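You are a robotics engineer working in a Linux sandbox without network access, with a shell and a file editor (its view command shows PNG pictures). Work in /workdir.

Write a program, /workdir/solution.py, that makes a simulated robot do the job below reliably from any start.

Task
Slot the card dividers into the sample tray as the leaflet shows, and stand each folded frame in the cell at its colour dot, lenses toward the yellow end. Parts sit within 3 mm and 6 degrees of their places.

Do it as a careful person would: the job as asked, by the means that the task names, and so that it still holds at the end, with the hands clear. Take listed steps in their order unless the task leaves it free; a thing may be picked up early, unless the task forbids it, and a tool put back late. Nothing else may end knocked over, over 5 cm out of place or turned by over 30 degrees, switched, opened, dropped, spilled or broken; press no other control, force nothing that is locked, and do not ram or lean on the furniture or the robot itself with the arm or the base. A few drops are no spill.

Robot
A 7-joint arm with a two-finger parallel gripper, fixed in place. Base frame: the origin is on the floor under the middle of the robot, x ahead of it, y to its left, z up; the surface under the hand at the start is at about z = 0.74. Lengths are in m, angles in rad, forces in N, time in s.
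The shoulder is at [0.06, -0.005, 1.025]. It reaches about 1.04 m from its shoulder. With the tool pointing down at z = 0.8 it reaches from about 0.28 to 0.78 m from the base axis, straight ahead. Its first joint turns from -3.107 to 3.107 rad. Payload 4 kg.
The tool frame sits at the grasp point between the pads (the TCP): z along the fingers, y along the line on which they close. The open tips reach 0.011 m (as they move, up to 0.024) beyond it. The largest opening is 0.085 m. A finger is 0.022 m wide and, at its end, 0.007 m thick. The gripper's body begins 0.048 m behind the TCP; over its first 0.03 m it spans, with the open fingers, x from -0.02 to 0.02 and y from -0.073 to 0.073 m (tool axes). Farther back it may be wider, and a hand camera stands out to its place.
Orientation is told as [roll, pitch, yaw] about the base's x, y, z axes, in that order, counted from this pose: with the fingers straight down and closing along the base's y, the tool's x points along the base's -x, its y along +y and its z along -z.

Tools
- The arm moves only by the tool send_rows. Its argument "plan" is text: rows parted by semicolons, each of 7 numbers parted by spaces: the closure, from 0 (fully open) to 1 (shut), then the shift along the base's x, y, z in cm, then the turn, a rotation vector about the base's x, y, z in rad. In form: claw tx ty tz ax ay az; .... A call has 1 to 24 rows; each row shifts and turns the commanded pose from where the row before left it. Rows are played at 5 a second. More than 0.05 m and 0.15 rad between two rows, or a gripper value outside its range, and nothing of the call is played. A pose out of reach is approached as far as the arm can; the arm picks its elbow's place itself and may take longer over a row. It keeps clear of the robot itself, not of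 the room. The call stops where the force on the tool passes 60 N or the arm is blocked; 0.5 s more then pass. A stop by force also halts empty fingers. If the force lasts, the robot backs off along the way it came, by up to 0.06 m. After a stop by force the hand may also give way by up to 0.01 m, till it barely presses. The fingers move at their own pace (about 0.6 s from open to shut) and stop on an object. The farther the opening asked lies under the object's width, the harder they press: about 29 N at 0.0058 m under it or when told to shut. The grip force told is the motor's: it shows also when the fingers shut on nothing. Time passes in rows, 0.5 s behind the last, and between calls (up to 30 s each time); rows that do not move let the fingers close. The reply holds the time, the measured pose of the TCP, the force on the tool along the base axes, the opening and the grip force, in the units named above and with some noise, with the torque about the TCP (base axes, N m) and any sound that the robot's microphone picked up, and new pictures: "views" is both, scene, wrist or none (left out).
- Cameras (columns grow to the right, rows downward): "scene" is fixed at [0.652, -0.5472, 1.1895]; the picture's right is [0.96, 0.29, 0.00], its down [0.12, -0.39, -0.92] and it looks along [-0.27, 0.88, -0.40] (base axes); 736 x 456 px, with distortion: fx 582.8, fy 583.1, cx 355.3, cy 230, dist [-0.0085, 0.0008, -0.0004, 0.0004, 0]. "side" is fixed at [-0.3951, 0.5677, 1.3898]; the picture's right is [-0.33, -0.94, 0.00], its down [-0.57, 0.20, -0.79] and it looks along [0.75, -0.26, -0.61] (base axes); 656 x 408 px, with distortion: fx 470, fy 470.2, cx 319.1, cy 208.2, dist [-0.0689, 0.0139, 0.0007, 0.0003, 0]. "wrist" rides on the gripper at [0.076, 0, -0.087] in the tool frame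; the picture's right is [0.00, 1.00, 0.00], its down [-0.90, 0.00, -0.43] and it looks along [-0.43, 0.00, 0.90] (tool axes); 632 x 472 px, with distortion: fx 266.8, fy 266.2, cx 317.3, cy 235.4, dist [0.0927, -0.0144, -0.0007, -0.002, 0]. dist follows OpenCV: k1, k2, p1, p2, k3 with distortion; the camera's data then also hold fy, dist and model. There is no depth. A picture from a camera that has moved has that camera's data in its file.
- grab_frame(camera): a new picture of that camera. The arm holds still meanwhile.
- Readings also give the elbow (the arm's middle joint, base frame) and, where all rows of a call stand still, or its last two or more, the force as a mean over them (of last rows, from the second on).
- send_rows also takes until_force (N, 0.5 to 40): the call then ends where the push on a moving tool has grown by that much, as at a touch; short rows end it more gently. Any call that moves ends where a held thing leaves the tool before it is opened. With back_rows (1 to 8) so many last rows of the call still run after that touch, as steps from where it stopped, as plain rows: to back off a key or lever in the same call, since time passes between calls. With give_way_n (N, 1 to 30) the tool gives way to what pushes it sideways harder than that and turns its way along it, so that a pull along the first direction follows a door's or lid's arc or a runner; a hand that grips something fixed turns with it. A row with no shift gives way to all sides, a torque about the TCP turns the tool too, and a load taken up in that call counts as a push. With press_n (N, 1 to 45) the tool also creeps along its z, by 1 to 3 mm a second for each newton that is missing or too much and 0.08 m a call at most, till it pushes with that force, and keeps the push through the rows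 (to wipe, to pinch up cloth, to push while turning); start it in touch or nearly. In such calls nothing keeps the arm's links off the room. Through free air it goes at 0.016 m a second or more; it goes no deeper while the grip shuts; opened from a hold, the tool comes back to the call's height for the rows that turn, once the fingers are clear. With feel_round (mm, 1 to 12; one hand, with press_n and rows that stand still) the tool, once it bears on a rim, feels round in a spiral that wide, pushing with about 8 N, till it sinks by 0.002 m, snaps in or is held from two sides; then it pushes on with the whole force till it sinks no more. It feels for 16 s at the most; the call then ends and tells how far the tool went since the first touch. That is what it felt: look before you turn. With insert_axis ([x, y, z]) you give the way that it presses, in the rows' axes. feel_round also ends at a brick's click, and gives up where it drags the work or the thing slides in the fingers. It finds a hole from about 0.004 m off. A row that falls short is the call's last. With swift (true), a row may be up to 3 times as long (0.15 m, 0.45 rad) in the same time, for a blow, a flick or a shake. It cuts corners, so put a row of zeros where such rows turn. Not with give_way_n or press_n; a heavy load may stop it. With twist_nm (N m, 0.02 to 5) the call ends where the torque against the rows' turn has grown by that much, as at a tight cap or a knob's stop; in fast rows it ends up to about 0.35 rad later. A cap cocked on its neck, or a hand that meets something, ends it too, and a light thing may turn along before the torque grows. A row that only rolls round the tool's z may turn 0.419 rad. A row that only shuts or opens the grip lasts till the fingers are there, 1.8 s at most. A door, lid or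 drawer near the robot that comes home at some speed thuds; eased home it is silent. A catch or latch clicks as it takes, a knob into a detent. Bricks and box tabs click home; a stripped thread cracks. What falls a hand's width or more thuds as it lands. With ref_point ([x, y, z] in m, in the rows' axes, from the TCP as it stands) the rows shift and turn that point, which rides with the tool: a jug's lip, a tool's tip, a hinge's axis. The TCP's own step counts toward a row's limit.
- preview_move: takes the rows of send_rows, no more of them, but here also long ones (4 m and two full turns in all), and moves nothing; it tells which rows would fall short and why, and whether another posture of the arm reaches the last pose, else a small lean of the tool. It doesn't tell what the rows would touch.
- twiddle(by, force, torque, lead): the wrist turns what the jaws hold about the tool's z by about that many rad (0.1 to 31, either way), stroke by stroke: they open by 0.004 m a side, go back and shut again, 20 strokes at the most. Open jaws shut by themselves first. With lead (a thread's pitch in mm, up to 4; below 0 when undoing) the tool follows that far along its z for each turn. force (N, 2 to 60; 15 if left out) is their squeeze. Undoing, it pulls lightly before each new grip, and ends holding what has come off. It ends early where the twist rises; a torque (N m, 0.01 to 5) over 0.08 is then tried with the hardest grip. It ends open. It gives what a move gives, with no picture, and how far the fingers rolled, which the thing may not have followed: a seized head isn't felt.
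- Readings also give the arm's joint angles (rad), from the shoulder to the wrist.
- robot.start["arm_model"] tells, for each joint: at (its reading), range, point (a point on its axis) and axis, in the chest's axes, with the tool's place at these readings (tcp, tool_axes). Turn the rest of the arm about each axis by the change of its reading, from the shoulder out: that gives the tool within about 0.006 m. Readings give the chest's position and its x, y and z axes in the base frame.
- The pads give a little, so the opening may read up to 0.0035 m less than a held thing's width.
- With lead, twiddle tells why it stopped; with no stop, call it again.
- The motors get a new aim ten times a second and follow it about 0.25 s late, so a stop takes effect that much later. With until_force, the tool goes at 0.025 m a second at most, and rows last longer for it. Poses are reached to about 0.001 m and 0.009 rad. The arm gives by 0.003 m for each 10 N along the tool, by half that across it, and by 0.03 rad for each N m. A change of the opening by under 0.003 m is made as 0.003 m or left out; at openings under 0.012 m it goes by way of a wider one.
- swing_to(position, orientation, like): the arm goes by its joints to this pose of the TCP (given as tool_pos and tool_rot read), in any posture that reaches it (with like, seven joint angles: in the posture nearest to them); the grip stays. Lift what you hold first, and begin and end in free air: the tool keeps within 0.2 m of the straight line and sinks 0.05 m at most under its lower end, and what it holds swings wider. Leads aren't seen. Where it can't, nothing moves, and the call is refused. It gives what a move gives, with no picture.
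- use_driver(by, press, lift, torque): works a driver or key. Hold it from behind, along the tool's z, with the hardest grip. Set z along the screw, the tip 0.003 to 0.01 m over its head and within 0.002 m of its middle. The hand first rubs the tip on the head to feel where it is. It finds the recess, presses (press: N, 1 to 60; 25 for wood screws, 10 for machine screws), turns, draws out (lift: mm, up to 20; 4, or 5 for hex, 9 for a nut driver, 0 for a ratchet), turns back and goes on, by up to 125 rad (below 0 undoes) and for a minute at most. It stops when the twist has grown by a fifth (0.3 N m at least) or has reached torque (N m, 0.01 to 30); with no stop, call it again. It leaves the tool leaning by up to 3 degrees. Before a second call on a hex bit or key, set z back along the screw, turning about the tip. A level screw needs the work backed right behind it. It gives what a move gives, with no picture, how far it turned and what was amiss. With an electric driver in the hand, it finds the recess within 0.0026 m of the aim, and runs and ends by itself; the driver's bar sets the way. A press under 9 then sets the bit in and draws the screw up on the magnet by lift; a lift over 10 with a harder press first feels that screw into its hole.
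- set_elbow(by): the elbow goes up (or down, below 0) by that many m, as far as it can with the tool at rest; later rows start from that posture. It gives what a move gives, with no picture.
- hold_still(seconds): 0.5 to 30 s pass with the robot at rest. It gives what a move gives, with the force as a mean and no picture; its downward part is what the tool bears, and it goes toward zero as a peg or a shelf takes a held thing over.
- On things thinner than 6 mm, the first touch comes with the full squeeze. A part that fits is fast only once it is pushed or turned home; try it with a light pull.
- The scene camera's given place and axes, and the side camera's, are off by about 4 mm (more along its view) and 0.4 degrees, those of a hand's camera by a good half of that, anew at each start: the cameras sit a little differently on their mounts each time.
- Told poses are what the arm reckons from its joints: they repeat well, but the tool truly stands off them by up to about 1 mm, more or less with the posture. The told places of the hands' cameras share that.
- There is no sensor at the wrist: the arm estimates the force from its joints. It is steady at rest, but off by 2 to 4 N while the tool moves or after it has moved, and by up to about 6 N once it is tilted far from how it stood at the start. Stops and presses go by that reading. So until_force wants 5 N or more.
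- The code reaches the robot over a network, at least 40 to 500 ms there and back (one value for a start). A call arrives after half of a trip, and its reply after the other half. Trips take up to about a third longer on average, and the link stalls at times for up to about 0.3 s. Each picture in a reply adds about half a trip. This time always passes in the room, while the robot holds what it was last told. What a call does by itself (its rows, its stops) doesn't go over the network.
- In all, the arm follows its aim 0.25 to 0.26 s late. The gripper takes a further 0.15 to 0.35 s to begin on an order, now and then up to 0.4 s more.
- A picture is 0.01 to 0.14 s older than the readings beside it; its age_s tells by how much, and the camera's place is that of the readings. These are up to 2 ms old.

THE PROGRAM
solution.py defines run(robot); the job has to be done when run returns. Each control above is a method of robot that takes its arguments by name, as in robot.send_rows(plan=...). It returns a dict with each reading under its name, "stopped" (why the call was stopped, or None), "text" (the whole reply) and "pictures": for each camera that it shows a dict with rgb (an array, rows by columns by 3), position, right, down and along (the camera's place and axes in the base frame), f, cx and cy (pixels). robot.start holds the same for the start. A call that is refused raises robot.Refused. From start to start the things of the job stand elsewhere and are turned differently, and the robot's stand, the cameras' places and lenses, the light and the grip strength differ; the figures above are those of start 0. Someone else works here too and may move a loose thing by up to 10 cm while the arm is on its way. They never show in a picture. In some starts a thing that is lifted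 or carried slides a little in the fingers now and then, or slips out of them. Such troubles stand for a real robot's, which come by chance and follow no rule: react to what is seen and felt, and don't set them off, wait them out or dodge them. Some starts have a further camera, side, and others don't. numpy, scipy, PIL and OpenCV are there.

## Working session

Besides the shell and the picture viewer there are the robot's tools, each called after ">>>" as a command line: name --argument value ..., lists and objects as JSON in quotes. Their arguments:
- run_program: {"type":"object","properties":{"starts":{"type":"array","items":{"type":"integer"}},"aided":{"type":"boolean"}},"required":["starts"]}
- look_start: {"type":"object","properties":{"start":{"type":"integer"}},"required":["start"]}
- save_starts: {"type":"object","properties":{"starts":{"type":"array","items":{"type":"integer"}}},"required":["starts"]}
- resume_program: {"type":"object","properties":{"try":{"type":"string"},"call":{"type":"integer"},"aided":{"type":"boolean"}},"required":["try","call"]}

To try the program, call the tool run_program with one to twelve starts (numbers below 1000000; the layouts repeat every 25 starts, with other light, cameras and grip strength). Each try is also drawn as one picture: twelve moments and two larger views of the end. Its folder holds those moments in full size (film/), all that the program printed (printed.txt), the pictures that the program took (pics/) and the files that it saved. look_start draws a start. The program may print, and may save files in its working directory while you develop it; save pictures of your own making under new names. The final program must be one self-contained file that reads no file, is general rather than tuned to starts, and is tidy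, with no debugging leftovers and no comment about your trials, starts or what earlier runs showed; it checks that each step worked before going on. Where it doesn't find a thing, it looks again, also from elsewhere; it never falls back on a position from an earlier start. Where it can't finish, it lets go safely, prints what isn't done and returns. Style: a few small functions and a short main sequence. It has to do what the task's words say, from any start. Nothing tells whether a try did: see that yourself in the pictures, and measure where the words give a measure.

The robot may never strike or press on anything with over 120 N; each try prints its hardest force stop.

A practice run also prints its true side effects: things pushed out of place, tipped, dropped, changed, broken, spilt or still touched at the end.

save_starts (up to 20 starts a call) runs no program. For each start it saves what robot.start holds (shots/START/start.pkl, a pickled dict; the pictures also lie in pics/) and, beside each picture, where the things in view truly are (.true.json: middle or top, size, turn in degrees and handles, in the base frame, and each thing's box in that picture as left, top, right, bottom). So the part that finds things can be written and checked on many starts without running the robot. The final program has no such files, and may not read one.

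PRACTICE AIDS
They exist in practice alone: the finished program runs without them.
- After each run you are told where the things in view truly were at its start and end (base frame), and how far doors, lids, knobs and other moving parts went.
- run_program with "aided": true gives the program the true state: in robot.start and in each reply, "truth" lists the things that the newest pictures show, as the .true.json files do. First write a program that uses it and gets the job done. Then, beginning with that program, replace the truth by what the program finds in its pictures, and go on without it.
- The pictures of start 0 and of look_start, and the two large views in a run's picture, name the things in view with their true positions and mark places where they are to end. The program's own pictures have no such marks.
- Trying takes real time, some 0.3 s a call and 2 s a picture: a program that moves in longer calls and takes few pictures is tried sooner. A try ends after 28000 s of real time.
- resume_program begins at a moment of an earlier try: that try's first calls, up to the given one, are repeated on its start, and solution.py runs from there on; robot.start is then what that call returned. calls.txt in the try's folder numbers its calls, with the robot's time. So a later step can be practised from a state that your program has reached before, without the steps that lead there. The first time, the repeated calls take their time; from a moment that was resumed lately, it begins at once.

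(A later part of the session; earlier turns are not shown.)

```bash
cd /workdir; cat src/a_geometry.py src/b_shapes.py src/c_fit.py
```

```text
"""Slots the card dividers into the sample tray and stands each frame in the cell at its dot.

Things are found by fitting shape models to the wrist camera's pictures. Poses are 4 x 4
matrices in the base frame. The "hand" frame is the tool frame with z up: the fingers close
along its y, and the camera sits on its -x side.
"""
from collections import namedtuple
from contextlib import suppress
from itertools import compress, product

import cv2
import numpy as np
from numpy.linalg import inv, norm
from scipy.optimize import linear_sum_assignment
from scipy.spatial import cKDTree
from scipy.spatial.transform import Rotation

MM = 0.001
TABLE = 0.74


class Trouble(Exception):
    """A step did not work."""


# ---------------------------------------------------------------- poses

def pose(x=0.0, y=0.0, z=0.0, yaw=0.0, pitch=0.0, roll=0.0):
    T = np.eye(4)
    T[:3, :3] = Rotation.from_euler("xyz", [roll, pitch, yaw]).as_matrix()
    T[:3, 3] = x, y, z
    return T


def step_pose(step):
    """The pose for a shift and a rotation vector."""
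    T = np.eye(4)
    T[:3, :3] = Rotation.from_rotvec(step[3:]).as_matrix()
    T[:3, 3] = step[:3]
    return T


def pose_step(T):
    return np.r_[T[:3, 3], Rotation.from_matrix(T[:3, :3]).as_rotvec()]


def apply(T, points):
    return points @ T[:3, :3].T + T[:3, 3]


def unit(v):
    return v / (norm(v, axis=-1, keepdims=True) + 1e-12)


def wrap(angle):
    return (angle + np.pi) % (2 * np.pi) - np.pi


def yaw_of(T):
    return np.arctan2(T[1, 0], T[0, 0])


def raised(T, by):
    return pose(z=by) @ T


def slid(T, to):
    """A pose shifted and turned over the bench to meet another; it keeps its height and its tilt."""
    return pose(*to[:2, 3], T[2, 3], yaw_of(to @ inv(T))) @ pose(*-T[:3, 3]) @ T


def upright(T):
    return T[2, 2] > 0.65


FLIPS = pose(), pose(yaw=np.pi)
MOUNT = pose(-0.0757, 0, 0.0864, pitch=-0.4454) @ pose(yaw=np.pi / 2, roll=np.pi)


# ---------------------------------------------------------------- shapes (sizes in mm)

BENCH = (70, 145, 105)
PAINT = {  # colour of the top and of the sides
    "wall": ((95, 90, 85), (35, 32, 30)), "yellow": ((250, 210, 85), (170, 120, 25)),
    "felt": ((215, 205, 190),) * 2, "label": ((245, 240, 230),) * 2,
    "card": ((215, 160, 85), (115, 75, 28)), "holder": ((140, 133, 130), (55, 60, 58)),
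    "tin": ((215, 115, 55), (150, 70, 25)), "lens": ((88, 92, 80),) * 2, "finger": ((35, 35, 33),) * 2}
FRAME_COLOURS = {"black": (35, 40, 38), "red": (150, 35, 30), "brown": (115, 65, 35),
                 "blue": (35, 55, 130), "pink": (215, 140, 150), "green": (35, 85, 50)}
DOT_COLOURS = {"black": (95, 90, 88), "red": (225, 95, 85), "brown": (155, 110, 85),
               "blue": (110, 135, 200), "pink": (245, 180, 195), "green": (115, 180, 115)}
PITCH = 49.7 * MM       # from cell to cell
RAIL = 75 * MM          # from the tray's middle to a long divider
FLOOR = 4 * MM          # of the tray, and of the holders' slots
CARD_HEIGHT, HOLDER_TOP = 28 * MM, 13 * MM
LONG_SLOTS, SHORT_SLOTS = np.array([19, -19]) * MM, np.array([72, 36, 0, -36, -72]) * MM    # in the holders
WALL = 16 * MM          # from the tray's floor to its rim
TIP = 24.2 * MM         # of nearly shut fingers, below the TCP


def contrast(colours, step, lightness):
    """How far colours go along a step in colour, with that much weight on lightness."""
    weight = step - (1 - lightness) * step.mean(-1, keepdims=True)
    return (colours * weight).sum(-1) / ((step * weight).sum(-1) + 1e-9)


def box(x0, x1, y0, y1, z0, z1, paint):
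    return np.array([x0, y0, z0]) * MM, np.array([x1, y1, z1]) * MM, paint


def box_edges(boxes, spacing):
    """Points along the edges of boxes, and the edges' directions."""
    points, directions = [], []
    for low, high, _ in boxes:
        for axis in np.flatnonzero(high - low > 1.5 * MM):
            n = int((high - low)[axis] / spacing) + 1
            for corner in ((0, 0), (0, 1), (1, 0), (1, 1)):
                share = np.insert(np.tile(np.array(corner, float), (n, 1)), axis, (np.arange(n) + 0.5) / n, 1)
                points.append(low + share * (high - low))
                directions.append(np.tile(np.eye(3)[axis], (n, 1)))
    return np.vstack(points), np.vstack(directions)


class Solid:
    """A thing made of painted boxes, with round dots on it."""
    lightness = 0.15    # counts little on its edges, as shadows lie beside them

    def __init__(self, boxes, dots=(), spacing=4 * MM):
        self.boxes, self.dots = boxes, np.reshape(dots, (-1, 3))
        self.points, self.directions = box_edges(boxes, spacing)

    def outline(self, view, T, scene):
        """Edge points in sight (own frame), the way across each (base frame) and the step in colour."""
        rays = apply(T, self.points) - view.eye
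        across = unit(np.cross(rays, self.directions @ T[:3, :3].T))
        probes = [cast(view, unit(rays) + across * px / view.focal, [(self, T), *scene])
                  for px in (-2, -0.3, 0.3, 2)]
        (_, far_a), (depth_a, a), (depth_b, b), (_, far_b) = probes
        keep = (abs(np.minimum(depth_a, depth_b) - norm(rays, axis=1)) < 2 * MM) & (norm(b - a, axis=1) > 70)
        keep &= (abs(contrast(np.array([far_a - a, far_b - b]), b - a, self.lightness)) < 0.4).all(0)
        ring = np.array([[np.cos(t), np.sin(t), 0] for t in np.arange(12) * np.pi / 6])
        rims = (self.dots[:, None] + 6 * MM * ring).reshape(-1, 3)
        outward = np.tile(ring, (len(self.dots), 1)) @ T[:3, :3].T
        sight = apply(T, rims) - view.eye
        clear = cast(view, unit(sight), scene)[0] > norm(sight, axis=1)
        tangent = np.cross(T[:3, 2], outward)
        return (np.vstack([self.points[keep], rims[clear]]),
                np.vstack([across[keep], unit(np.cross(tangent, -sight))[clear]]),
                np.vstack([(b - a)[keep], np.full((clear.sum(), 3), 90.0)]))


class Card(Solid):
    """A divider: its x runs along it, and its z from its foot to its top edge."""

    def __init__(self, half, notches):
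        super().__init__([box(-half, half, -1, 1, 0, 28, "card")], spacing=2 * MM)
        self.half, self.notches = half * MM, np.array(notches)


class Wire:
    """A spectacle frame, made of tubes. Its x runs along it, and its lenses face -y."""
    boxes = ()

    def __init__(self, colour, lightness, lines):
        self.colour, self.lightness = np.array(colour, float), lightness
        self.points = np.vstack([(p[1:] + p[:-1]) / 2 for p, _ in lines])
        self.directions = np.vstack([unit(p[1:] - p[:-1]) for p, _ in lines])
        self.radii = np.vstack([np.tile(r, (len(p) - 1, 1)) for p, r in lines])

    def outline(self, view, T, scene):
        sight = apply(inv(T), view.eye) - self.points
        across = np.cross(sight, self.directions)
        slanted = np.tile(norm(across, axis=1) > 0.2 * norm(sight, axis=1), 2)
        across = unit(across)
        half = norm(across * self.radii, axis=1, keepdims=True)
        points = np.vstack([self.points + half * across, self.points - half * across])
        outward = np.vstack([across, -across]) @ T[:3, :3].T
        rays = apply(T, points) - view.eye
        beside = unit(rays) + outward * 2 / view.focal
        depth, behind = cast(view, beside, [(LENSES, T), *scene])
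        keep = slanted & (depth > norm(rays, axis=1) - 4 * MM) & ~self.covers(view, T, beside)
        step = behind - self.colour
        step -= step.mean(1, keepdims=True) * (behind == PAINT["lens"][0]).all(1, keepdims=True)    # by hue alone
        keep &= norm(step, axis=1) > 30
        return points[keep], outward[keep], step[keep]

    def covers(self, view, T, rays):
        """Which of the rays from the camera meet a tube."""
        rays, centres = unit(rays @ T[:3, :3]), self.points - apply(inv(T), view.eye)
        miss = centres[None] - (rays @ centres.T)[..., None] * rays[:, None]
        return (norm(miss / self.radii, axis=2) < 1).any(1)


def tube(corners, radii):
    """A line of even short steps through the corners, with the tube's radii along x, y and z."""
    corners = np.array(corners, float)
    along = np.r_[0, np.cumsum(norm(np.diff(corners, axis=0), axis=1))]
    at = np.linspace(0, along[-1], int(along[-1] / 2) + 2)
    return np.stack([np.interp(at, along, c) for c in corners.T], 1) * MM, np.array(radii) * MM


def frame_lines():
    lines = [tube([(-8, -4.5, 30.4), (0, -5.5, 30.4), (8, -4.5, 30.4)], (1.7, 2.4, 1.7))]
    rim = [(34.6 + sx * (14.3 + 0.9 * sz) + 11.6 * np.cos(t), 21.3 + sz * 7.5 + 11.6 * np.sin(t))
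           for k, (sx, sz) in enumerate(((1, 1), (-1, 1), (-1, -1), (1, -1)))
           for t in (k + np.linspace(0, 1, 5)) * np.pi / 2]
    for side, fold in ((1, np.radians(8)), (-1, 0)):
        temple = [(side * (67.5 - s * np.cos(fold)), 5.5 + s * np.sin(fold), z)
                  for s, z in ((0, 32.1), (84, 32), (100, 24.8), (122, 3.7))]
        lines += [tube([(side * x, -3.9 - x / 36 + x * x / 670, z) for x, z in rim + rim[:1]], (2.1, 2.4, 2.1)),
                  tube(temple, (2.3, 1.45, 2.3)),
                  tube([(side * 60, -0.1, 32), (side * 66.4, 0.9, 32)], (2, 2.2, 2.5)),
                  tube([(side * 66.4, 0, 32), (side * 66.4, 6, 32)], (2, 2, 2.5))]
    return lines


def tip_depth(opening):
    """How far the fingertips lie below the TCP."""
    return np.sqrt((57.5 * MM) ** 2 - (opening / 2 - 5.5 * MM) ** 2) - 33 * MM


def pads(opening):
    """The two finger pads in the hand frame."""
    half, tip = opening / MM / 2, tip_depth(opening) / MM
    return Solid([box(-11, 11, y, y + 7, -tip, 37 - tip, "finger") for y in (half, -half - 7)], spacing=1.5 * MM)


TRAY = Solid([box(-148, 148, -85, 85, 0, 4, "felt"), box(-159.6, -147.7, -102.8, 89.2, 0, 20, "yellow"),
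              box(148, 152, -103, 89, 0, 20, "wall"), box(-148, 148, 85, 89, 0, 20, "wall"),
              box(-148, 148, -103, -85, 0, 20, "wall"), box(-143.8, 143.8, -101.6, -86.2, 20, 20.1, "label")],
             [((i - 2.5) * PITCH, -93.9 * MM, 20.1 * MM) for i in range(6)])
GUIDES = Solid([box(x, x + 8, y - 5, y + 5, 4, 20, "wall") for x in (-148, 140) for y in (-75, 75)])    # in the tray
LENSES = Solid([box(x - 24, x + 24, -2.6, -2.4, 4.3, 38.3, "lens") for x in (-34.6, 34.6)])
FOOTPRINT = Solid([box(-65, 65, -25, 25, 0, 5, "lens")])     # of a fallen frame
BULK = Solid([box(-68, 68, -8, 20, 0, 43, "lens")])          # of a frame
LONG_CARD = Card(147, [(n * PITCH, 0, 21 * MM) for n in range(-2, 3)])
SHORT_CARD = Card(84, [(x, 0, 7 * MM) for x in (-RAIL, RAIL)])
LONG_HOLDER = Solid([box(-158, 158, -30, 30, 0, 13, "holder")])
SHORT_HOLDER = Solid([box(-95, 95, -85, 85, 0, 13, "holder")])
TIN = Solid([box(-26, 26, -26, 26, 0, 18, "tin")])
FRAMES = {name: Wire(colour, {"green": 1.0, "pink": 0.0}.get(name, 0.15), frame_lines())
          for name, colour in FRAME_COLOURS.items()}
SHAPES = {"tray": TRAY, "long holder": LONG_HOLDER, "short holder": SHORT_HOLDER, "tin": TIN, **FRAMES}

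CENTRE = pose(z=CARD_HEIGHT / 2)        # of a card
FOOT_UP = pose(z=CARD_HEIGHT, roll=np.pi)
MIDDLE = pose(0, 5 * MM, 32 * MM)       # between a frame's bridge and its outer temple
STANDING = pose()
FACE_DOWN = pose(0, 21.3 * MM, 6.6 * MM, roll=np.pi / 2)
TOPPLED = pose(0, -27 * MM) @ FACE_DOWN     # from where it stood


def on_holder(T, holder):
    return (abs(inv(holder) @ T)[:2, 3] < SHORT_HOLDER.boxes[0][1][:2]).all()

# ---------------------------------------------------------------- pictures and model fitting

class View:
    """A picture with its camera; for the wrist camera also the hand's pose and opening."""

    def __init__(self, picture, mount=None, opening=None):
        self.lens = {k: picture[k] for k in ("f", "cx", "cy")}
        self.lens.update(fy=picture.get("fy", picture["f"]), dist=picture.get("dist", np.zeros(5)))
        self.focal, self.opening = picture["f"], opening
        self.rgb = cv2.GaussianBlur(picture["rgb"].astype(np.float32), (0, 0), 0.7)
        self.camera = np.eye(4)
        axes = np.array([picture["right"], picture["down"], picture["along"]]).T
        self.camera[:3, :3], self.camera[:3, 3] = Rotation.from_matrix(axes).as_matrix(), picture["position"]
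        if mount is not None:
            self.hand = self.camera @ inv(MOUNT)
            self.camera = self.hand @ mount

    @property
    def eye(self):
        return self.camera[:3, 3]

    def pixels(self, points):
        """Where points, given in the camera's frame, show in the picture."""
        depth = np.maximum(points[..., 2], MM)
        x, y = points[..., 0] / depth, points[..., 1] / depth
        k1, k2, p1, p2, k3 = self.lens["dist"]
        r = x * x + y * y
        gain = 1 + r * (k1 + r * (k2 + r * k3))
        u = self.focal * (x * gain + 2 * p1 * x * y + p2 * (r + 2 * x * x)) + self.lens["cx"]
        v = self.lens["fy"] * (y * gain + p1 * (r + 2 * y * y) + 2 * p2 * x * y) + self.lens["cy"]
        return np.where((r < 2.6)[..., None], np.stack([u, v], -1), -1000.0)

    def project(self, points):
        return self.pixels(apply(inv(self.camera), points))

    def shows(self, uv, margin=3):
        """Which pixels lie inside the picture and clear of the gripper."""
        height, width = self.rgb.shape[:2]
        inside = ((uv > margin) & (uv < np.array([width, height]) - 1 - margin)).all(-1)
        if self.opening is None:
            return inside
        low, high, _ = pads(self.opening).boxes[0]
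        corners = np.array([[low[0], 0, low[2]], [low[0], high[1], low[2]], [high[0], low[1], low[2]]])
        (middle, top), (outer, _), (inner, _) = self.project(apply(self.hand, corners))
        aside, down = abs(uv[..., 0] - middle), uv[..., 1] - top + margin
        between = (aside < inner - middle - margin + 0.15 * np.maximum(down - 45, 0)) & (down < 158)
        return inside & (between | (down < 0.42 * np.maximum(0, aside - (outer - middle) - 10)))


def sample(image, uv):
    uv = uv.astype(np.float32)
    return cv2.remap(image, uv[..., 0], uv[..., 1], cv2.INTER_LINEAR, borderMode=cv2.BORDER_REPLICATE)


def cast(view, rays, scene):
    """How far each ray from the camera goes in a scene of (shape, pose), and the colour it meets."""
    depth, colour = np.full(len(rays), np.inf), np.tile(np.array(BENCH, float), (len(rays), 1))
    for shape, T in scene:
        origin, slope = apply(inv(T), view.eye), 1 / (rays @ T[:3, :3] + 1e-12)
        for low, high, paint in shape.boxes:
            a, b = (low - origin) * slope, (high - origin) * slope
            near = np.minimum(a, b)
            entry = near.max(1)
            hit = (entry < np.maximum(a, b).min(1)) & (entry > 0) & (entry < depth)
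            depth[hit] = entry[hit]
            colour[hit] = np.array(PAINT[paint])[(abs(T[2, near[hit].argmax(1)]) < 0.7).astype(int)]
    return depth, colour


Edges = namedtuple("Edges", "points pixels normals found crosswise")


def find_edges(view, shape, T, scene, reach):
    """Looks for each of the shape's edge points within reach pixels, straight across its edge."""
    points, across, step = shape.outline(view, T, scene)
    world = apply(T, points)
    uv = view.project(world)
    keep = view.shows(uv, 5)
    points, across, step, world, uv = points[keep], across[keep], step[keep], world[keep], uv[keep]
    crosswise = abs(across @ T[:3, 0]) > abs(across @ T[:3, 1])
    if not keep.any():
        return Edges(points, uv, uv, crosswise, crosswise)
    tangent = unit(view.project(world + 1e-4 * unit(np.cross(across, world - view.eye))) - uv)
    normal = tangent[:, ::-1] * [1, -1]
    normal *= np.sign(((view.project(world + 1e-4 * across) - uv) * normal).sum(1, keepdims=True))
    offsets = np.arange(-reach - 1.25, reach + 1.3, 0.25)
    line = uv[:, None] + offsets[:, None] * normal[:, None]
    profile = sum(sample(view.rgb, line + k * tangent[:, None]) for k in (-1, 0, 1)) / 3
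    profile = contrast(profile, step[:, None], shape.lightness)
    slope, offsets = profile[:, 6:] - profile[:, :-6], offsets[3:-3]
    peaks = (slope[:, 2:-2] >= slope[:, 1:-3]) & (slope[:, 2:-2] > slope[:, 3:-1]) & (slope[:, 2:-2] > 0.06)
    merit = peaks * np.minimum(slope[:, 2:-2], 0.4) / (1 + (offsets[2:-2] / reach) ** 2)
    rows, top = np.arange(len(uv)), merit.argmax(1) + 2
    before, at, after = (slope[rows, top + k] for k in (-2, 0, 2))
    offset = offsets[top] + np.clip(0.25 * (before - after) / np.minimum(before - 2 * at + after, -1e-6), -0.5, 0.5)
    return Edges(points, uv + offset[:, None] * normal, normal, peaks.any(1), crosswise)


def misfit(view, in_camera, edges):
    return ((view.pixels(apply(in_camera, edges.points)) - edges.pixels) * edges.normals).sum(1) * edges.found


def settle(residuals, x, spread, scale):
    """Robust least squares on the residuals (px), with x held near zero within its spread."""
    for _ in range(3):
        r = residuals(x)
        J = np.stack([(residuals(x + 1e-6 * e) - r) / 1e-6 for e in np.eye(len(x))], 1)
        weighted = J.T / (1 + (r / scale) ** 2)
        x = x - np.linalg.solve(weighted @ J + np.diag(spread ** -2.0), weighted @ r + x / spread ** 2)
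    return x


Fit = namedtuple("Fit", "pose share ends count")
ON_BENCH = np.array([20, 20, 0.5, 2, 2, 200]) * MM     # how far a guess may be off, in its own axes
LYING = np.array([20, 1, 20, 10, 200, 10]) * MM
DROPPED = np.array([40, 40, 10, 1200, 120, 300]) * MM
FAR_FLUNG = np.array([110, 110, 10, 1200, 120, 900]) * MM
TUMBLED = np.array([5, 5, 5, 200, 50, 50]) * MM
LYING_ANYWHERE = np.array([55, 1, 55, 10, 2000, 10]) * MM


def leeway(T):
    return ON_BENCH if upright(T) else LYING


def fit(views, shape, T, scene=(), spread=ON_BENCH, reaches=(12, 8, 5, 3, 2)):
    """Refines a pose; tells the share of expected edge points that are there, also of those across its x."""
    def residuals(d):
        return np.concatenate([misfit(view, inv(view.camera) @ T @ step_pose(d), edges) for view, edges in seen])

    x = np.zeros(6)
    for reach in reaches:
        seen = [(view, find_edges(view, shape, T @ step_pose(x), scene, reach)) for view in views]
        x = settle(residuals, x, spread, reach / 4)
    there = np.concatenate([edges.found for _, edges in seen]) & (abs(residuals(x)) < 1)
    ends = there[np.concatenate([edges.crosswise for _, edges in seen])]
    return Fit(T @ step_pose(x), there.sum() / max(len(there), 1), (ends.sum() + 1) / (len(ends) + 1), there.sum())


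def best(fits):
    return max(fits, key=lambda found: found.share)


def calibrate(views, tray):
    """The camera's true mount and the tray's pose, from pictures of the tray taken with the hand turned."""
    x, spread = np.zeros(12), np.array([3, 3, 3, 5, 5, 5, 10, 10, 1, 3, 3, 100]) * MM
    for reach in (10, 6, 4, 2, 2):
        for view in views:
            view.camera = view.hand @ MOUNT @ step_pose(x[:6])
        seen = [(view, find_edges(view, TRAY, tray @ step_pose(x[6:]), (), reach)) for view in views]
        x = settle(lambda d: np.concatenate(
            [misfit(view, inv(view.hand @ MOUNT @ step_pose(d[:6])) @ tray @ step_pose(d[6:]), edges)
             for view, edges in seen]), x, spread, reach / 4)
    return MOUNT @ step_pose(x[:6]), tray @ step_pose(x[6:])


def hue_space(rgb):
    """Lightness and two colour ratios, in which the paints lie about evenly apart."""
    r, g, b = np.moveaxis(np.log(np.asarray(rgb, np.float32) + 12), -1, 0)
    return np.stack([0.2 * (r + g + b), r - g, 0.8 * (b - g)], -1)


def ridges(view, colour, scale):
    """Where thin lines of a colour show, from blurred to sharp; scale is in pixels to the metre."""
    around = cv2.medianBlur(np.uint8(view.rgb), 2 * int(20 * MM * scale) + 1)
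    seen, step = (hue_space(rgb) - hue_space(around) for rgb in (view.rgb, colour))
    along = (seen * step).sum(2) / ((step * step).sum(2) + 0.05)
    like = np.float32(np.clip(2 * along, 0, 1) * np.exp(-5 * norm(seen - along[..., None] * step, axis=2) ** 2))
    return [cv2.GaussianBlur(like, (0, 0), blur) - cv2.GaussianBlur(like, (0, 0), 3 * blur)
            for blur in np.array([2, 1.3, 0.8]) * MM * scale]


def likely_poses(maps, points, weights, T, spread, count):
    """Poses round T at which weighted points meet high values in the views' maps, each the best of many lots."""
    lots = np.random.default_rng(0)
    for _ in range(8):
        steps = np.zeros((1, 6))
        for stage, size in enumerate((1, 0.3, 0.12)):
            steps, score = lots.choice(steps, count) + size * spread * lots.normal(size=(count, 6)), 0
            moved = apply(T, points @ Rotation.from_euler("xyz", steps[:, 3:]).inv().as_matrix() + steps[:, None, :3])
            for view, blurred in maps.items():
                uv = view.project(moved)
                shown = view.shows(uv)
                score += (sample(blurred[stage], uv) * shown * weights).sum(1) / (shown.sum(1) + 15)
            steps = steps[np.argsort(-score)[:15]]
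        yield T @ pose(*steps[0, :3], *steps[0, :2:-1])


def fit_frame(view, frame, T, scene, spread, count=1000):
    """Fits a frame; as its tubes look much alike, it is sought all round a pose unless it fits well there."""
    near = fit([view], frame, T, scene, spread)
    if near.share > 0.8:
        return near
    maps = {view: ridges(view, frame.colour, view.focal / norm(T[:3, 3] - view.eye))}
    guesses = likely_poses(maps, apply(inv(MIDDLE), frame.points[::3]), 1, T @ MIDDLE, spread, count)
    far = best(fit([view], frame, guess @ inv(MIDDLE), scene, spread, (8, 5, 3, 2)) for guess in guesses)
    return far if far.share > near.share + 0.03 else near


def card_map(view, scene):
    """1 where a pixel has a card's colour, else -1, and in between on the scene's things of about that colour."""
    _, red, blue = hue_space(view.rgb).transpose(2, 0, 1)
    tan = np.where((red > 0.12) & (red < 0.55) & (blue < -0.22) & (blue < -0.8 * red), 1, -1).astype(np.float32)
    for shape, T in scene:
        for part in (part for part in shape.boxes if part[2] in ("card", "yellow")):
            uv = view.project(apply(T, box_edges([part], 8 * MM)[0]))
            if (uv > -1000).any():
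                cv2.fillConvexPoly(tan, cv2.convexHull(np.int32(uv[uv[:, 0] > -1000])), -0.5)
    return [cv2.GaussianBlur(tan, (0, 0), blur) for blur in (8, 4, 1.5)]


def fit_loose_card(views, card, T, scene, spread):
    """Fits a card that lies anyhow near a pose on the bench; its notches tell its top edge from its foot."""
    def notched(T):
        spots = apply(T, card.notches + np.array([[[x, 0, 0]] for x in (-5, 0, 5)]) * MM)
        seen = [(sample(view.rgb, uv), view.shows(uv).all(0)) for view in views for uv in [view.project(spots)]]
        return sum((np.minimum(norm(a - b, axis=1), norm(c - b, axis=1)) * shown).sum() for (a, b, c), shown in seen)

    def merit(found):
        known = any(shape is card and norm(((P - found.pose) @ CENTRE)[:3, 3]) < 3 * MM for shape, P in scene)
        sunk = clearance(apply(found.pose, card.points), scene) < -4 * MM
        return found.share * (1 + found.ends) * min(found.count, 300) * (not known) * (0.7 if sunk else 1)

    def likeliest(poses):
        return max((fit(views, card, T, scene, TUMBLED) for T in poses), key=merit)

    along = np.linspace(-1, 1, 15)
    face = [(x * (card.half - 4 * MM), 0, z * MM) for x in along for z in (-10, 0, 10)]
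    round_it = [(x * card.half, 0, z * MM) for x in along for z in (-19, 19)]
    round_it += [(x * (card.half + out * MM), 0, z * MM) for x in (-1, 1) for out in (5, 15) for z in (-8, 8)]
    guesses = likely_poses({view: card_map(view, scene) for view in views}, np.array(face + round_it),
                           np.repeat([1, -1], [len(face), len(round_it)]), T, spread, 3000)
    found = likeliest(guess @ inv(CENTRE) for guess in guesses)
    found = likeliest(found.pose @ side @ pose(roll=roll) for side in (pose(), FOOT_UP) for roll in np.arange(-2, 3) / 3)
    found = likeliest(found.pose @ pose(x * MM) for x in (0, -9, 9, -18, 18))
    return found._replace(pose=max(found.pose, found.pose @ FOOT_UP, key=notched))
```

```bash
cd /workdir; cat src/d_spot.py src/e_arm.py src/f_bench.py
```

```text
# ---------------------------------------------------------------- spotting things from afar

CELL = 2.5 * MM
STENCIL = CELL * np.stack(np.meshgrid(*[np.arange(-80, 81)] * 2), -1)   # the grid round a thing


def cues(view):
    """For each kind of surface, how much each pixel looks like it."""
    def disc(radius):
        return cv2.getStructuringElement(cv2.MORPH_ELLIPSE, (2 * int(radius * scale) + 3,) * 2)

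    scale = view.focal / (view.eye[2] - TABLE)
    around = cv2.medianBlur(np.uint8(view.rgb), len(disc(25 * MM)))
    _, red, blue = hue_space(view.rgb).transpose(2, 0, 1)
    other = np.uint8(red > -0.16)
    bulky = cv2.dilate(cv2.morphologyEx(other, cv2.MORPH_OPEN, disc(16 * MM)), disc(5 * MM))
    stark = np.clip(norm(view.rgb - around, axis=2) / norm(around + 1.0, axis=2) * 4.5 - 0.2, 0, 1)
    return {"green": 1 - other, "other": other, "yellow": other * np.clip(-5 * blue - 0.3, 0, 1),
            "grey": other * (red < 0.2) * (blue > -0.3), "thin": stark * (1 - bulky)}


class Plan:
    """The bench from above, put together from pictures."""

    def __init__(self, views):
        self.views, self.cues = views, [cues(view) for view in views]
        eyes = np.array([view.eye for view in views])
        margin = 0.85 * (eyes[:, 2].max() - TABLE)
        low, high = eyes.min(0) - margin, eyes.max(0) + margin
        self.xy = np.stack(np.meshgrid(np.arange(low[0], high[0], CELL), np.arange(low[1], high[1], CELL)), -1)
        self.in_reach = abs(norm(self.xy - SHOULDER[:2], axis=2) - 0.58) < 0.32
        self.free = np.ones_like(self.in_reach)

    def layer(self, cue, z):
        """A cue as it lies at a height over the bench; pictures from straight above count most."""
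        total, weights = 0, 0.003
        points = np.insert(self.xy, 2, TABLE + z, -1)
        for view, maps in zip(self.views, self.cues):
            uv = view.project(points)
            weight = view.shows(uv) * ((view.eye[2] - TABLE - z) / norm(points - view.eye, axis=2)) ** 6
            total, weights = total + weight * sample(np.float32(maps[cue]), uv), weights + weight
        return np.float32(self.free * total / weights)

    def beside(self, shape, T):
        """The places that lie clear of a thing."""
        own, points = apply(inv(T), np.insert(self.xy, 2, TABLE, -1))[..., :2], shape.points[:, :2]
        return ((own < points.min(0) - 5 * MM) | (own > points.max(0) + 5 * MM)).any(2)

    def matches(self, pattern, shape, count, least):
        """The poses at which a pattern of (cue, height, stencil) answers best, and with that score at least."""
        stencils = np.float32(np.dstack([stencil for _, _, stencil in pattern]))
        half = int(norm(STENCIL[stencils.any(2)], axis=1).max() / CELL) + 1
        layers = np.pad(np.dstack([self.layer(cue, z) for cue, z, _ in pattern]), ((half,) * 2, (half,) * 2, (0, 0)))
        top, yaw = np.zeros(self.free.shape, np.float32), np.zeros(self.free.shape)
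        for turn in range(0, 360, 4):
            matrix = cv2.getRotationMatrix2D((80, 80), -turn, 1) + [[0, 0, half - 80]] * 2
            score = cv2.matchTemplate(layers, cv2.warpAffine(stencils, matrix, (2 * half + 1,) * 2), cv2.TM_CCORR)
            yaw[score > top] = np.radians(turn)
            top = np.maximum(top, score * self.free * self.in_reach)
        for _ in range(count):
            at = np.unravel_index(top.argmax(), top.shape)
            if top[at] > least:
                T = pose(*self.xy[at], TABLE, yaw[at])
                yield T
                top *= self.beside(shape, T)

    def nearest(self, T):
        """The three pictures that show a place from nearest by."""
        return sorted(self.views, key=lambda v: norm(v.eye - T[:3, 3]) - v.shows(v.project(T[:3, 3])))[:3]


def patch(x0, x1, y0, y1):
    return ((STENCIL >= np.array([x0, y0]) * MM) & (STENCIL <= np.array([x1, y1]) * MM)).all(-1)


def evenly(region):
    return region / region.sum()


def slab_pattern(x0, x1, y0, y1, z, cue="other"):
    """A rectangle that is not green, with green all round it."""
    ring = patch(x0 - 16, x1 + 16, y0 - 16, y1 + 16) & ~patch(x0 - 2, x1 + 2, y0 - 2, y1 + 2)
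    rim = patch(x0, x1, y0, y1) & ~patch(x0 + 16, x1 - 16, y0 + 16, y1 - 16)
    return [(cue, z * MM, (evenly(patch(x0, x1, y0, y1)) + evenly(rim)) / 4), ("green", z * MM, evenly(ring) / 2)]


def wire_pattern(points):
    """Thin lines at the heights of a frame's tubes, with bare bench beside them."""
    pattern = []
    for z in np.percentile(points[:, 2], (8, 35, 65, 92)):
        gap = cKDTree(points[abs(points[:, 2] - z) < 3 * MM, :2]).query(STENCIL)[0]
        on, off = (np.exp(-(gap / width) ** 2) * (gap < 0.02) for width in (2.2 * MM, 10 * MM))
        pattern.append(("thin", z, (evenly(on) - 0.8 * evenly(off)) / 2))
    return pattern


def lens_pattern():
    """Two grey lenses that lie flat, with bare bench between them and round them."""
    lenses = patch(-55, -14, -13, 13) | patch(14, 55, -13, 13)
    ring = patch(-85, 85, -38, 38) & ~patch(-70, 70, -26, 26)
    return [("grey", 5 * MM, evenly(lenses) - 0.5 * evenly(ring) - 0.5 * evenly(patch(-3, 3, -15, 15)))]


PATTERNS = {"tray": slab_pattern(-160, 152, -103, 89, 16) + [
                ("yellow", 20 * MM, 0.1 * (evenly(patch(-160, -148, -100, 86)) - evenly(patch(140, 152, -100, 86))))],
            "long holder": slab_pattern(-158, 158, -30, 30, 12), "short holder": slab_pattern(-95, 95, -85, 85, 12),
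            "tin": slab_pattern(-26, 26, -26, 26, 12, "yellow")}


def colour_misfit(views, T):
    """How unlike each frame's colour the thing at a frame's pose is."""
    points = np.vstack([FRAMES["black"].points + [0, aside, 0] for aside in np.linspace(-3, 3, 5) * MM])
    pixels = [(view, view.project(apply(T, points))) for view in views]
    seen = np.vstack([hue_space(sample(view.rgb, uv[None])[0])[view.shows(uv)] for view, uv in pixels])
    plain = hue_space(BENCH) + [0.15, 0.2, 0.1]
    stark = norm(seen - plain, axis=1)
    colour = np.median(seen[stark >= np.percentile(stark, 72)], axis=0)
    return norm(colour - 0.75 * hue_space(list(FRAME_COLOURS.values())) - 0.25 * plain, axis=1)


def spot_frames(plan, scene):
    """The pose that fits best for each colour of frame that stands or lies on the bench."""
    poses, shares = {}, dict.fromkeys(FRAMES, 0.33)
    guesses = list(plan.matches(wire_pattern(FRAMES["black"].points), FRAMES["black"], 10, 0.25))
    guesses += [T @ flip @ FACE_DOWN for T in plan.matches(lens_pattern(), FOOTPRINT, 8, 0.3) for flip in FLIPS]
    for T in guesses:
        views = plan.nearest(T)
        colour = list(FRAMES)[colour_misfit(views, T).argmin()]
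        found = fit(views, FRAMES[colour], T, scene, leeway(T), (4, 3, 2))
        if found.share > shares[colour]:
            poses[colour], shares[colour] = slid(T, found.pose), found.share
    return poses


def spot(views):
    """The poses of the tray, the holders and the frames in pictures of the bench."""
    plan, poses = Plan(views), {}
    for name, pattern in PATTERNS.items():
        for T in plan.matches(pattern, SHAPES[name], 1, 0.78):
            poses[name] = slid(T, fit(plan.nearest(T), SHAPES[name], T, reaches=(5, 3, 2)).pose)
            plan.free &= plan.beside(SHAPES[name], T)
    return poses | spot_frames(plan, [(SHAPES[name], T) for name, T in poses.items()])


def read_dots(view, tray):
    """The colours of the tray's dots, from its yellow end on."""
    def colours(points):
        blot = np.array([[x, y, 0] for x in (-2, 0, 2) for y in (-2, 0, 2)]) * MM
        return np.median(sample(view.rgb, view.project(apply(tray, points[:, None] + blot))), axis=1)

    if not view.shows(view.project(apply(tray, TRAY.dots)), 8).all():
        raise Trouble("the tray's dots did not all show")
    seen = colours(TRAY.dots) / colours(TRAY.dots - np.sign(TRAY.dots) * [15 * MM, 0, 0]) * PAINT["label"][0]
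    unlike = norm(hue_space(seen)[:, None] - hue_space(list(DOT_COLOURS.values())), axis=2)
    return [list(DOT_COLOURS)[k] for k in linear_sum_assignment(unlike ** 2)[1]]


# ---------------------------------------------------------------- the arm

SHOULDER = np.array([0.06, 0.0, 1.025])
WRIST = np.array([0, 0, 0.3095])    # the wrist's centre in the hand frame
REACH = 0.72                        # from the shoulder to the wrist
STROKE = 85.1 * MM
CRUISE = TABLE + 0.12
ROUGH = np.array([1.2, 1.2, 1.2, 12, 12, 12]) * MM
FINE = np.array([0.7, 0.7, 1.2, 12, 12, 12]) * MM


def polar(T):
    """A hand pose as azimuth, radius, height, the wrist's turn from its middle, pitch and roll."""
    x, y, z = T[:3, 3] - [*SHOULDER[:2], 0]
    roll, pitch, yaw = Rotation.from_matrix(T[:3, :3]).as_euler("xyz")
    wrist = apply(T, WRIST) - SHOULDER
    azimuth = np.arctan2(y, x)
    aside = wrap(np.arctan2(wrist[1], wrist[0]) - azimuth)
    return np.array([azimuth, np.hypot(x, y), z, wrap(yaw - azimuth - aside + np.pi) + aside, pitch, roll])


def from_polar(azimuth, radius, z, turn, pitch=0.0, roll=0.0):
    x, y = SHOULDER[:2] + radius * np.array([np.cos(azimuth), np.sin(azimuth)])
    return pose(x, y, z, azimuth + turn - np.pi, pitch, roll)


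def stretch(T):
    return norm(apply(T, WRIST) - SHOULDER)


def effort(T):
    """How awkward a hand pose is: out of reach, or near the end of the wrist's turn."""
    return 100 * max(0, stretch(T) - REACH) + (polar(T)[3] / np.pi) ** 6


def leaned(T, depth=0.0):
    """The hand pose, leaned outward about a point that deep under the TCP just far enough to be in reach."""
    pivot = apply(T, np.array([0, 0, -depth]))
    axis = unit(np.cross(pivot - SHOULDER, [0, 0, 1]))
    for angle in np.radians(range(45)):
        lean = pose(*pivot) @ step_pose(np.r_[0, 0, 0, axis * angle]) @ pose(*-pivot) @ T
        if stretch(lean) <= REACH:
            break
    return lean


class Arm:
    """Moves the hand; keeps the commanded pose, the newest readings, and where it took and last held a thing."""

    def __init__(self, robot):
        self.robot, self.readings = robot, robot.start
        self.aim, self.claw, self.mount = self.hand, 0.0, MOUNT
        self.taken_at = self.held_at = None

    @property
    def hand(self):
        roll, pitch, yaw = self.readings["tool_rot"]
        return pose(*self.readings["tool_pos"], yaw, pitch, roll)

    @property
    def width(self):
        return self.readings["grip_width"]

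    def play(self, poses, **options):
        """Plays one row for each pose; tells whether the last one was reached."""
        for first in range(0, len(poses), 24):
            rows = []
            for T in poses[first:first + 24]:
                turn = Rotation.from_matrix(T[:3, :3] @ self.aim[:3, :3].T).as_rotvec()
                rows.append(" ".join(f"{v:.5f}" for v in (self.claw, *100 * (T - self.aim)[:3, 3], *turn)))
                self.aim = T
            self.readings = self.robot.send_rows(plan="; ".join(rows), **options)
            short = self.readings["stopped"] or (abs(pose_step(inv(self.aim) @ self.hand)) > 8 * ROUGH).any()
            if short:
                self.aim = self.hand
            if self.taken_at is not None:
                self.held_at = self.hand
                if self.width < 1 * MM or "left the tool" in str(short):
                    self.taken_at = None
                    raise Trouble("it slipped out of the fingers")
            if short:
                return False
        return True

    def line(self, *stops, step=0.03, **options):
        """Moves straight from pose to pose."""
        poses = [self.aim]
        for T in stops:
            start, whole = poses[-1], pose_step(inv(poses[-1]) @ T)
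            count = int(max(norm(whole[:3]) / step, norm(whole[3:]) / 0.12)) + 1
            poses += [start @ step_pose(whole * (k + 1) / count) for k in range(count)]
        return self.play(poses[1:], **options)

    def feel(self, *stops):
        """Moves gently from pose to pose, and stops at a touch."""
        return self.line(*stops, step=4 * MM, until_force=7)

    def touch(self, T):
        """Moves gently to a pose where the fingers, or what they hold, may just bear on something."""
        if not self.feel(pose(*4 * MM * unit((self.aim - T)[:3, 3])) @ T):
            raise Trouble("something was in the way")
        self.line(T)

    def lift(self, by):
        self.line(leaned(raised(self.aim, by)))

    def arc(self, *stops):
        """Moves round the shoulder through the poses, turning the wrist the way that its joint allows."""
        poses, start = [], polar(self.aim)
        for end in map(polar, stops):
            change = abs(end - start)
            length = norm([change[0] * max(start[1], end[1]), change[1], change[2]])
            count = int(max(length / 0.04, (change[0] + change[3:].sum()) / 0.14)) + 1
            poses += [from_polar(*p) for p in np.linspace(start, end, count + 1)[1:]]
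            start = end
        if not self.play(poses):
            raise Trouble("the arm did not get there")

    def travel(self, T):
        """Goes to a pose over the things on the bench, and on the near side of the leaflet."""
        start, end = polar(self.aim), polar(T)
        z, radius, way = max(start[2], end[2]), min(start[1], end[1], 0.62), []
        if norm((T - self.aim)[:3, 3]) > 0.13 or norm((end - start)[3:]) > 0.6:
            way = [from_polar(azimuth, radius, max(z, CRUISE), turn) for azimuth, _, _, turn, _, _ in (start, end)]
            z = CRUISE
        up, down = (leaned(raised(P, max(0, z - P[2, 3]))) for P in (self.aim, T))
        self.arc(up, *way, down, leaned(T))

    def trim(self, T, tolerance=ROUGH):
        """Moves to a pose in free air, and takes out what the arm is off by."""
        self.line(T)
        for _ in range(6):
            off = pose_step(inv(T) @ self.hand)
            if (abs(off) > 8 * ROUGH).any():
                raise Trouble("the arm did not get there")
            if (abs(off) < tolerance).all():
                return
            self.line(self.aim @ step_pose(-0.7 * off))

    def swing(self, T):
        """Goes to a pose by the joints, into the posture with the elbow up."""
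        azimuth, _, _, turn, _, _ = polar(T)
        self.readings = self.robot.swing_to(
            position=T[:3, 3].tolist(), orientation=Rotation.from_matrix(T[:3, :3]).as_euler("xyz").tolist(),
            like=[azimuth, 0.5, 0, 1.3, 0, 1.3, turn])
        self.aim = self.hand

    def open_to(self, width):
        self.claw, self.taken_at = 1 - width / STROKE, None
        self.play([self.aim])

    def grip(self, thinnest, thickest):
        """Shuts the fingers, and checks that what they hold is as thick as it should be."""
        before = self.width
        self.open_to(0)
        if not thinnest < self.width < thickest:
            self.open_to(before)
            raise Trouble("the fingers missed it")
        self.taken_at = self.held_at = self.aim

    def release(self):
        """Opens the fingers a little, and draws them out."""
        self.open_to(self.width + 5 * MM)
        self.line(leaned(self.aim @ pose(z=0.045)))

    def back_off(self):
        """Puts a held thing back where it came from, and takes the hand up."""
        with suppress(Trouble):
            if self.taken_at is not None:
                self.travel(raised(self.taken_at, 0.05))
                self.feel(self.taken_at)
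                self.release()
        self.lift(max(0.02, CRUISE - self.aim[2, 3]))

    def look(self):
        return View(self.robot.grab_frame(camera="wrist")["pictures"]["wrist"], self.mount, self.width)


# ---------------------------------------------------------------- where things are

SURVEY_HEIGHT = 1.08


class Bench:
    """Keeps the things' poses and the cards in them, and looks for a thing that is not where it was."""

    def __init__(self, arm):
        self.arm, self.poses, self.views, self.dots = arm, {}, [], []
        self.searches = dict.fromkeys(SHAPES, 0)
        self.cards = {"tray": [], "long holder": [(LONG_CARD, pose(0, y, FLOOR)) for y in LONG_SLOTS],
                      "short holder": [(SHORT_CARD, pose(0, y, FLOOR)) for y in SHORT_SLOTS]}

    def scene(self, name):
        """A tray or holder with its cards."""
        T = self.locate(name)
        return [(SHAPES[name], T)] + [(card, T @ place) for card, place in self.cards[name]]

    def obstacles(self, views):
        """All that is known to stand on the bench; the tray and the holders are measured anew where they show."""
        for name in self.cards:
            (shape, T), *cards = self.scene(name)
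            found = best(fit(views, shape, T, cards, reaches=(first, 12, 6, 3, 2)) for first in (12, 24))
            if found.share > 0.6 and found.count > 100:
                self.poses[name] = slid(T, found.pose)
        return [(GUIDES, self.locate("tray"))] + [part for name in self.cards for part in self.scene(name)] + [
            (BULK if name in FRAMES else SHAPES[name], T) for name, T in self.poses.items() if name not in self.cards]

    def survey(self, attempt):
        """Pictures of the whole bench from above the leaflet, from another side at each attempt."""
        arm, self.views = self.arm, []
        radius, turn = ((0.55, np.pi / 2), (0.6, -np.pi / 2), (0.55, 2.3))[attempt % 3]
        if "tray" in self.poses:
            azimuths = polar(self.poses["tray"])[0] + np.radians(range(-72, 55, 18))
        else:
            azimuths = np.radians(range(-40 - 36 * attempt, 105 + 18 * attempt, 18))
        arm.travel(from_polar(polar(arm.aim)[0], radius, SURVEY_HEIGHT, turn))
        for azimuth in azimuths:
            arm.arc(from_polar(azimuth, radius, SURVEY_HEIGHT, turn))
            self.views.append(arm.look())

    def locate(self, name):
        """A thing's pose; where it is not known, the whole bench is searched."""
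        for attempt in range(3):
            if name not in self.poses and self.searches[name] < 6:
                self.searches[name] += 1
                self.survey(attempt)
                self.poses = spot(self.views) | self.poses
                if name in FRAMES and name not in self.poses:
                    self.seek_on_top(name)
        if name not in self.poses:
            raise Trouble(f"the {name}{' frame' * (name in FRAMES)} was not found")
        return self.poses[name]

    def seek_on_top(self, colour):
        """Searches the newest survey for a frame that has fallen on the short holder or on the dividers."""
        for name, top in (("short holder", HOLDER_TOP), ("tray", FLOOR + CARD_HEIGHT)):
            if name in self.poses:
                T = raised(self.poses[name], top) @ FACE_DOWN
                view = min(self.views, key=lambda view: norm(view.eye - T[:3, 3]))
                found = fit_frame(view, FRAMES[colour], T, self.scene(name), LYING_ANYWHERE, 4000)
                if found.share > 0.5:
                    self.poses[colour] = slid(T, found.pose)

    def measure(self, name, view, others=()):
        """Fits a thing near its last pose; tells whether it is there, and else forgets that pose."""
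        T = self.poses[name]
        if name in FRAMES:
            scene = [part for other in self.cards if other in self.poses for part in self.scene(other)]
            found = fit_frame(view, FRAMES[name], T, scene, leeway(T))
            if found.share < 0.42 and upright(T):
                T = T @ TOPPLED
                found = fit_frame(view, FRAMES[name], T, scene, LYING)
        else:
            scene = [*self.scene(name)[1:], *others]
            found = best([fit([view], SHAPES[name], T, scene), fit([view], SHAPES[name], T, scene, reaches=(3, 2, 2))])
        there = found.share > 0.42 and found.count > 30 and (name in FRAMES or found.ends > 0.3)
        if there:
            self.poses[name] = slid(T, found.pose)
        else:
            del self.poses[name]
        return there

    def visit(self, name, stance, held=None):
        """Takes the hand to a pose given in the tray's or a holder's frame, and measures that from there."""
        for _ in range(3):
            self.arm.travel(self.locate(name) @ stance)
            view = self.arm.look()
            if self.measure(name, view, [(held[0], view.hand @ held[1])] if held else []):
                return view
        raise Trouble(f"the {name} did not show where it was")

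    def easiest(self, name, stances):
        return min(stances, key=lambda stance: effort(self.locate(name) @ stance))

    def get_ready(self):
        """Finds the tray, the camera's true mount and the colours of the dots."""
        arm, views = self.arm, []
        arm.lift(SURVEY_HEIGHT - arm.aim[2, 3])
        arm.swing(from_polar(polar(arm.hand)[0], 0.5, SURVEY_HEIGHT, np.pi / 2))
        self.poses.clear()
        azimuth, radius = polar(self.locate("tray"))[:2]
        for turn in (1.7, 0, -1.7):
            arm.travel(from_polar(azimuth, min(radius, 0.62), TABLE + 0.2, turn))
            views.append(arm.look())
        mount, tray = calibrate(views, self.poses["tray"])
        if min(fit([view], TRAY, tray, reaches=(2,)).share for view in views) < 0.6:
            raise Trouble("the pictures of the tray do not agree")
        for view in self.views:
            view.camera = view.hand @ mount
        arm.mount, self.poses = mount, spot(self.views) | {"tray": slid(self.poses["tray"], tray)}
        stances = [pose(*TRAY.dots.mean(0), yaw) @ pose(0.05, 0, 0.11) for yaw in (np.pi / 2, -np.pi / 2)]
        self.dots = read_dots(self.visit("tray", self.easiest("tray", stances)), self.poses["tray"])
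```

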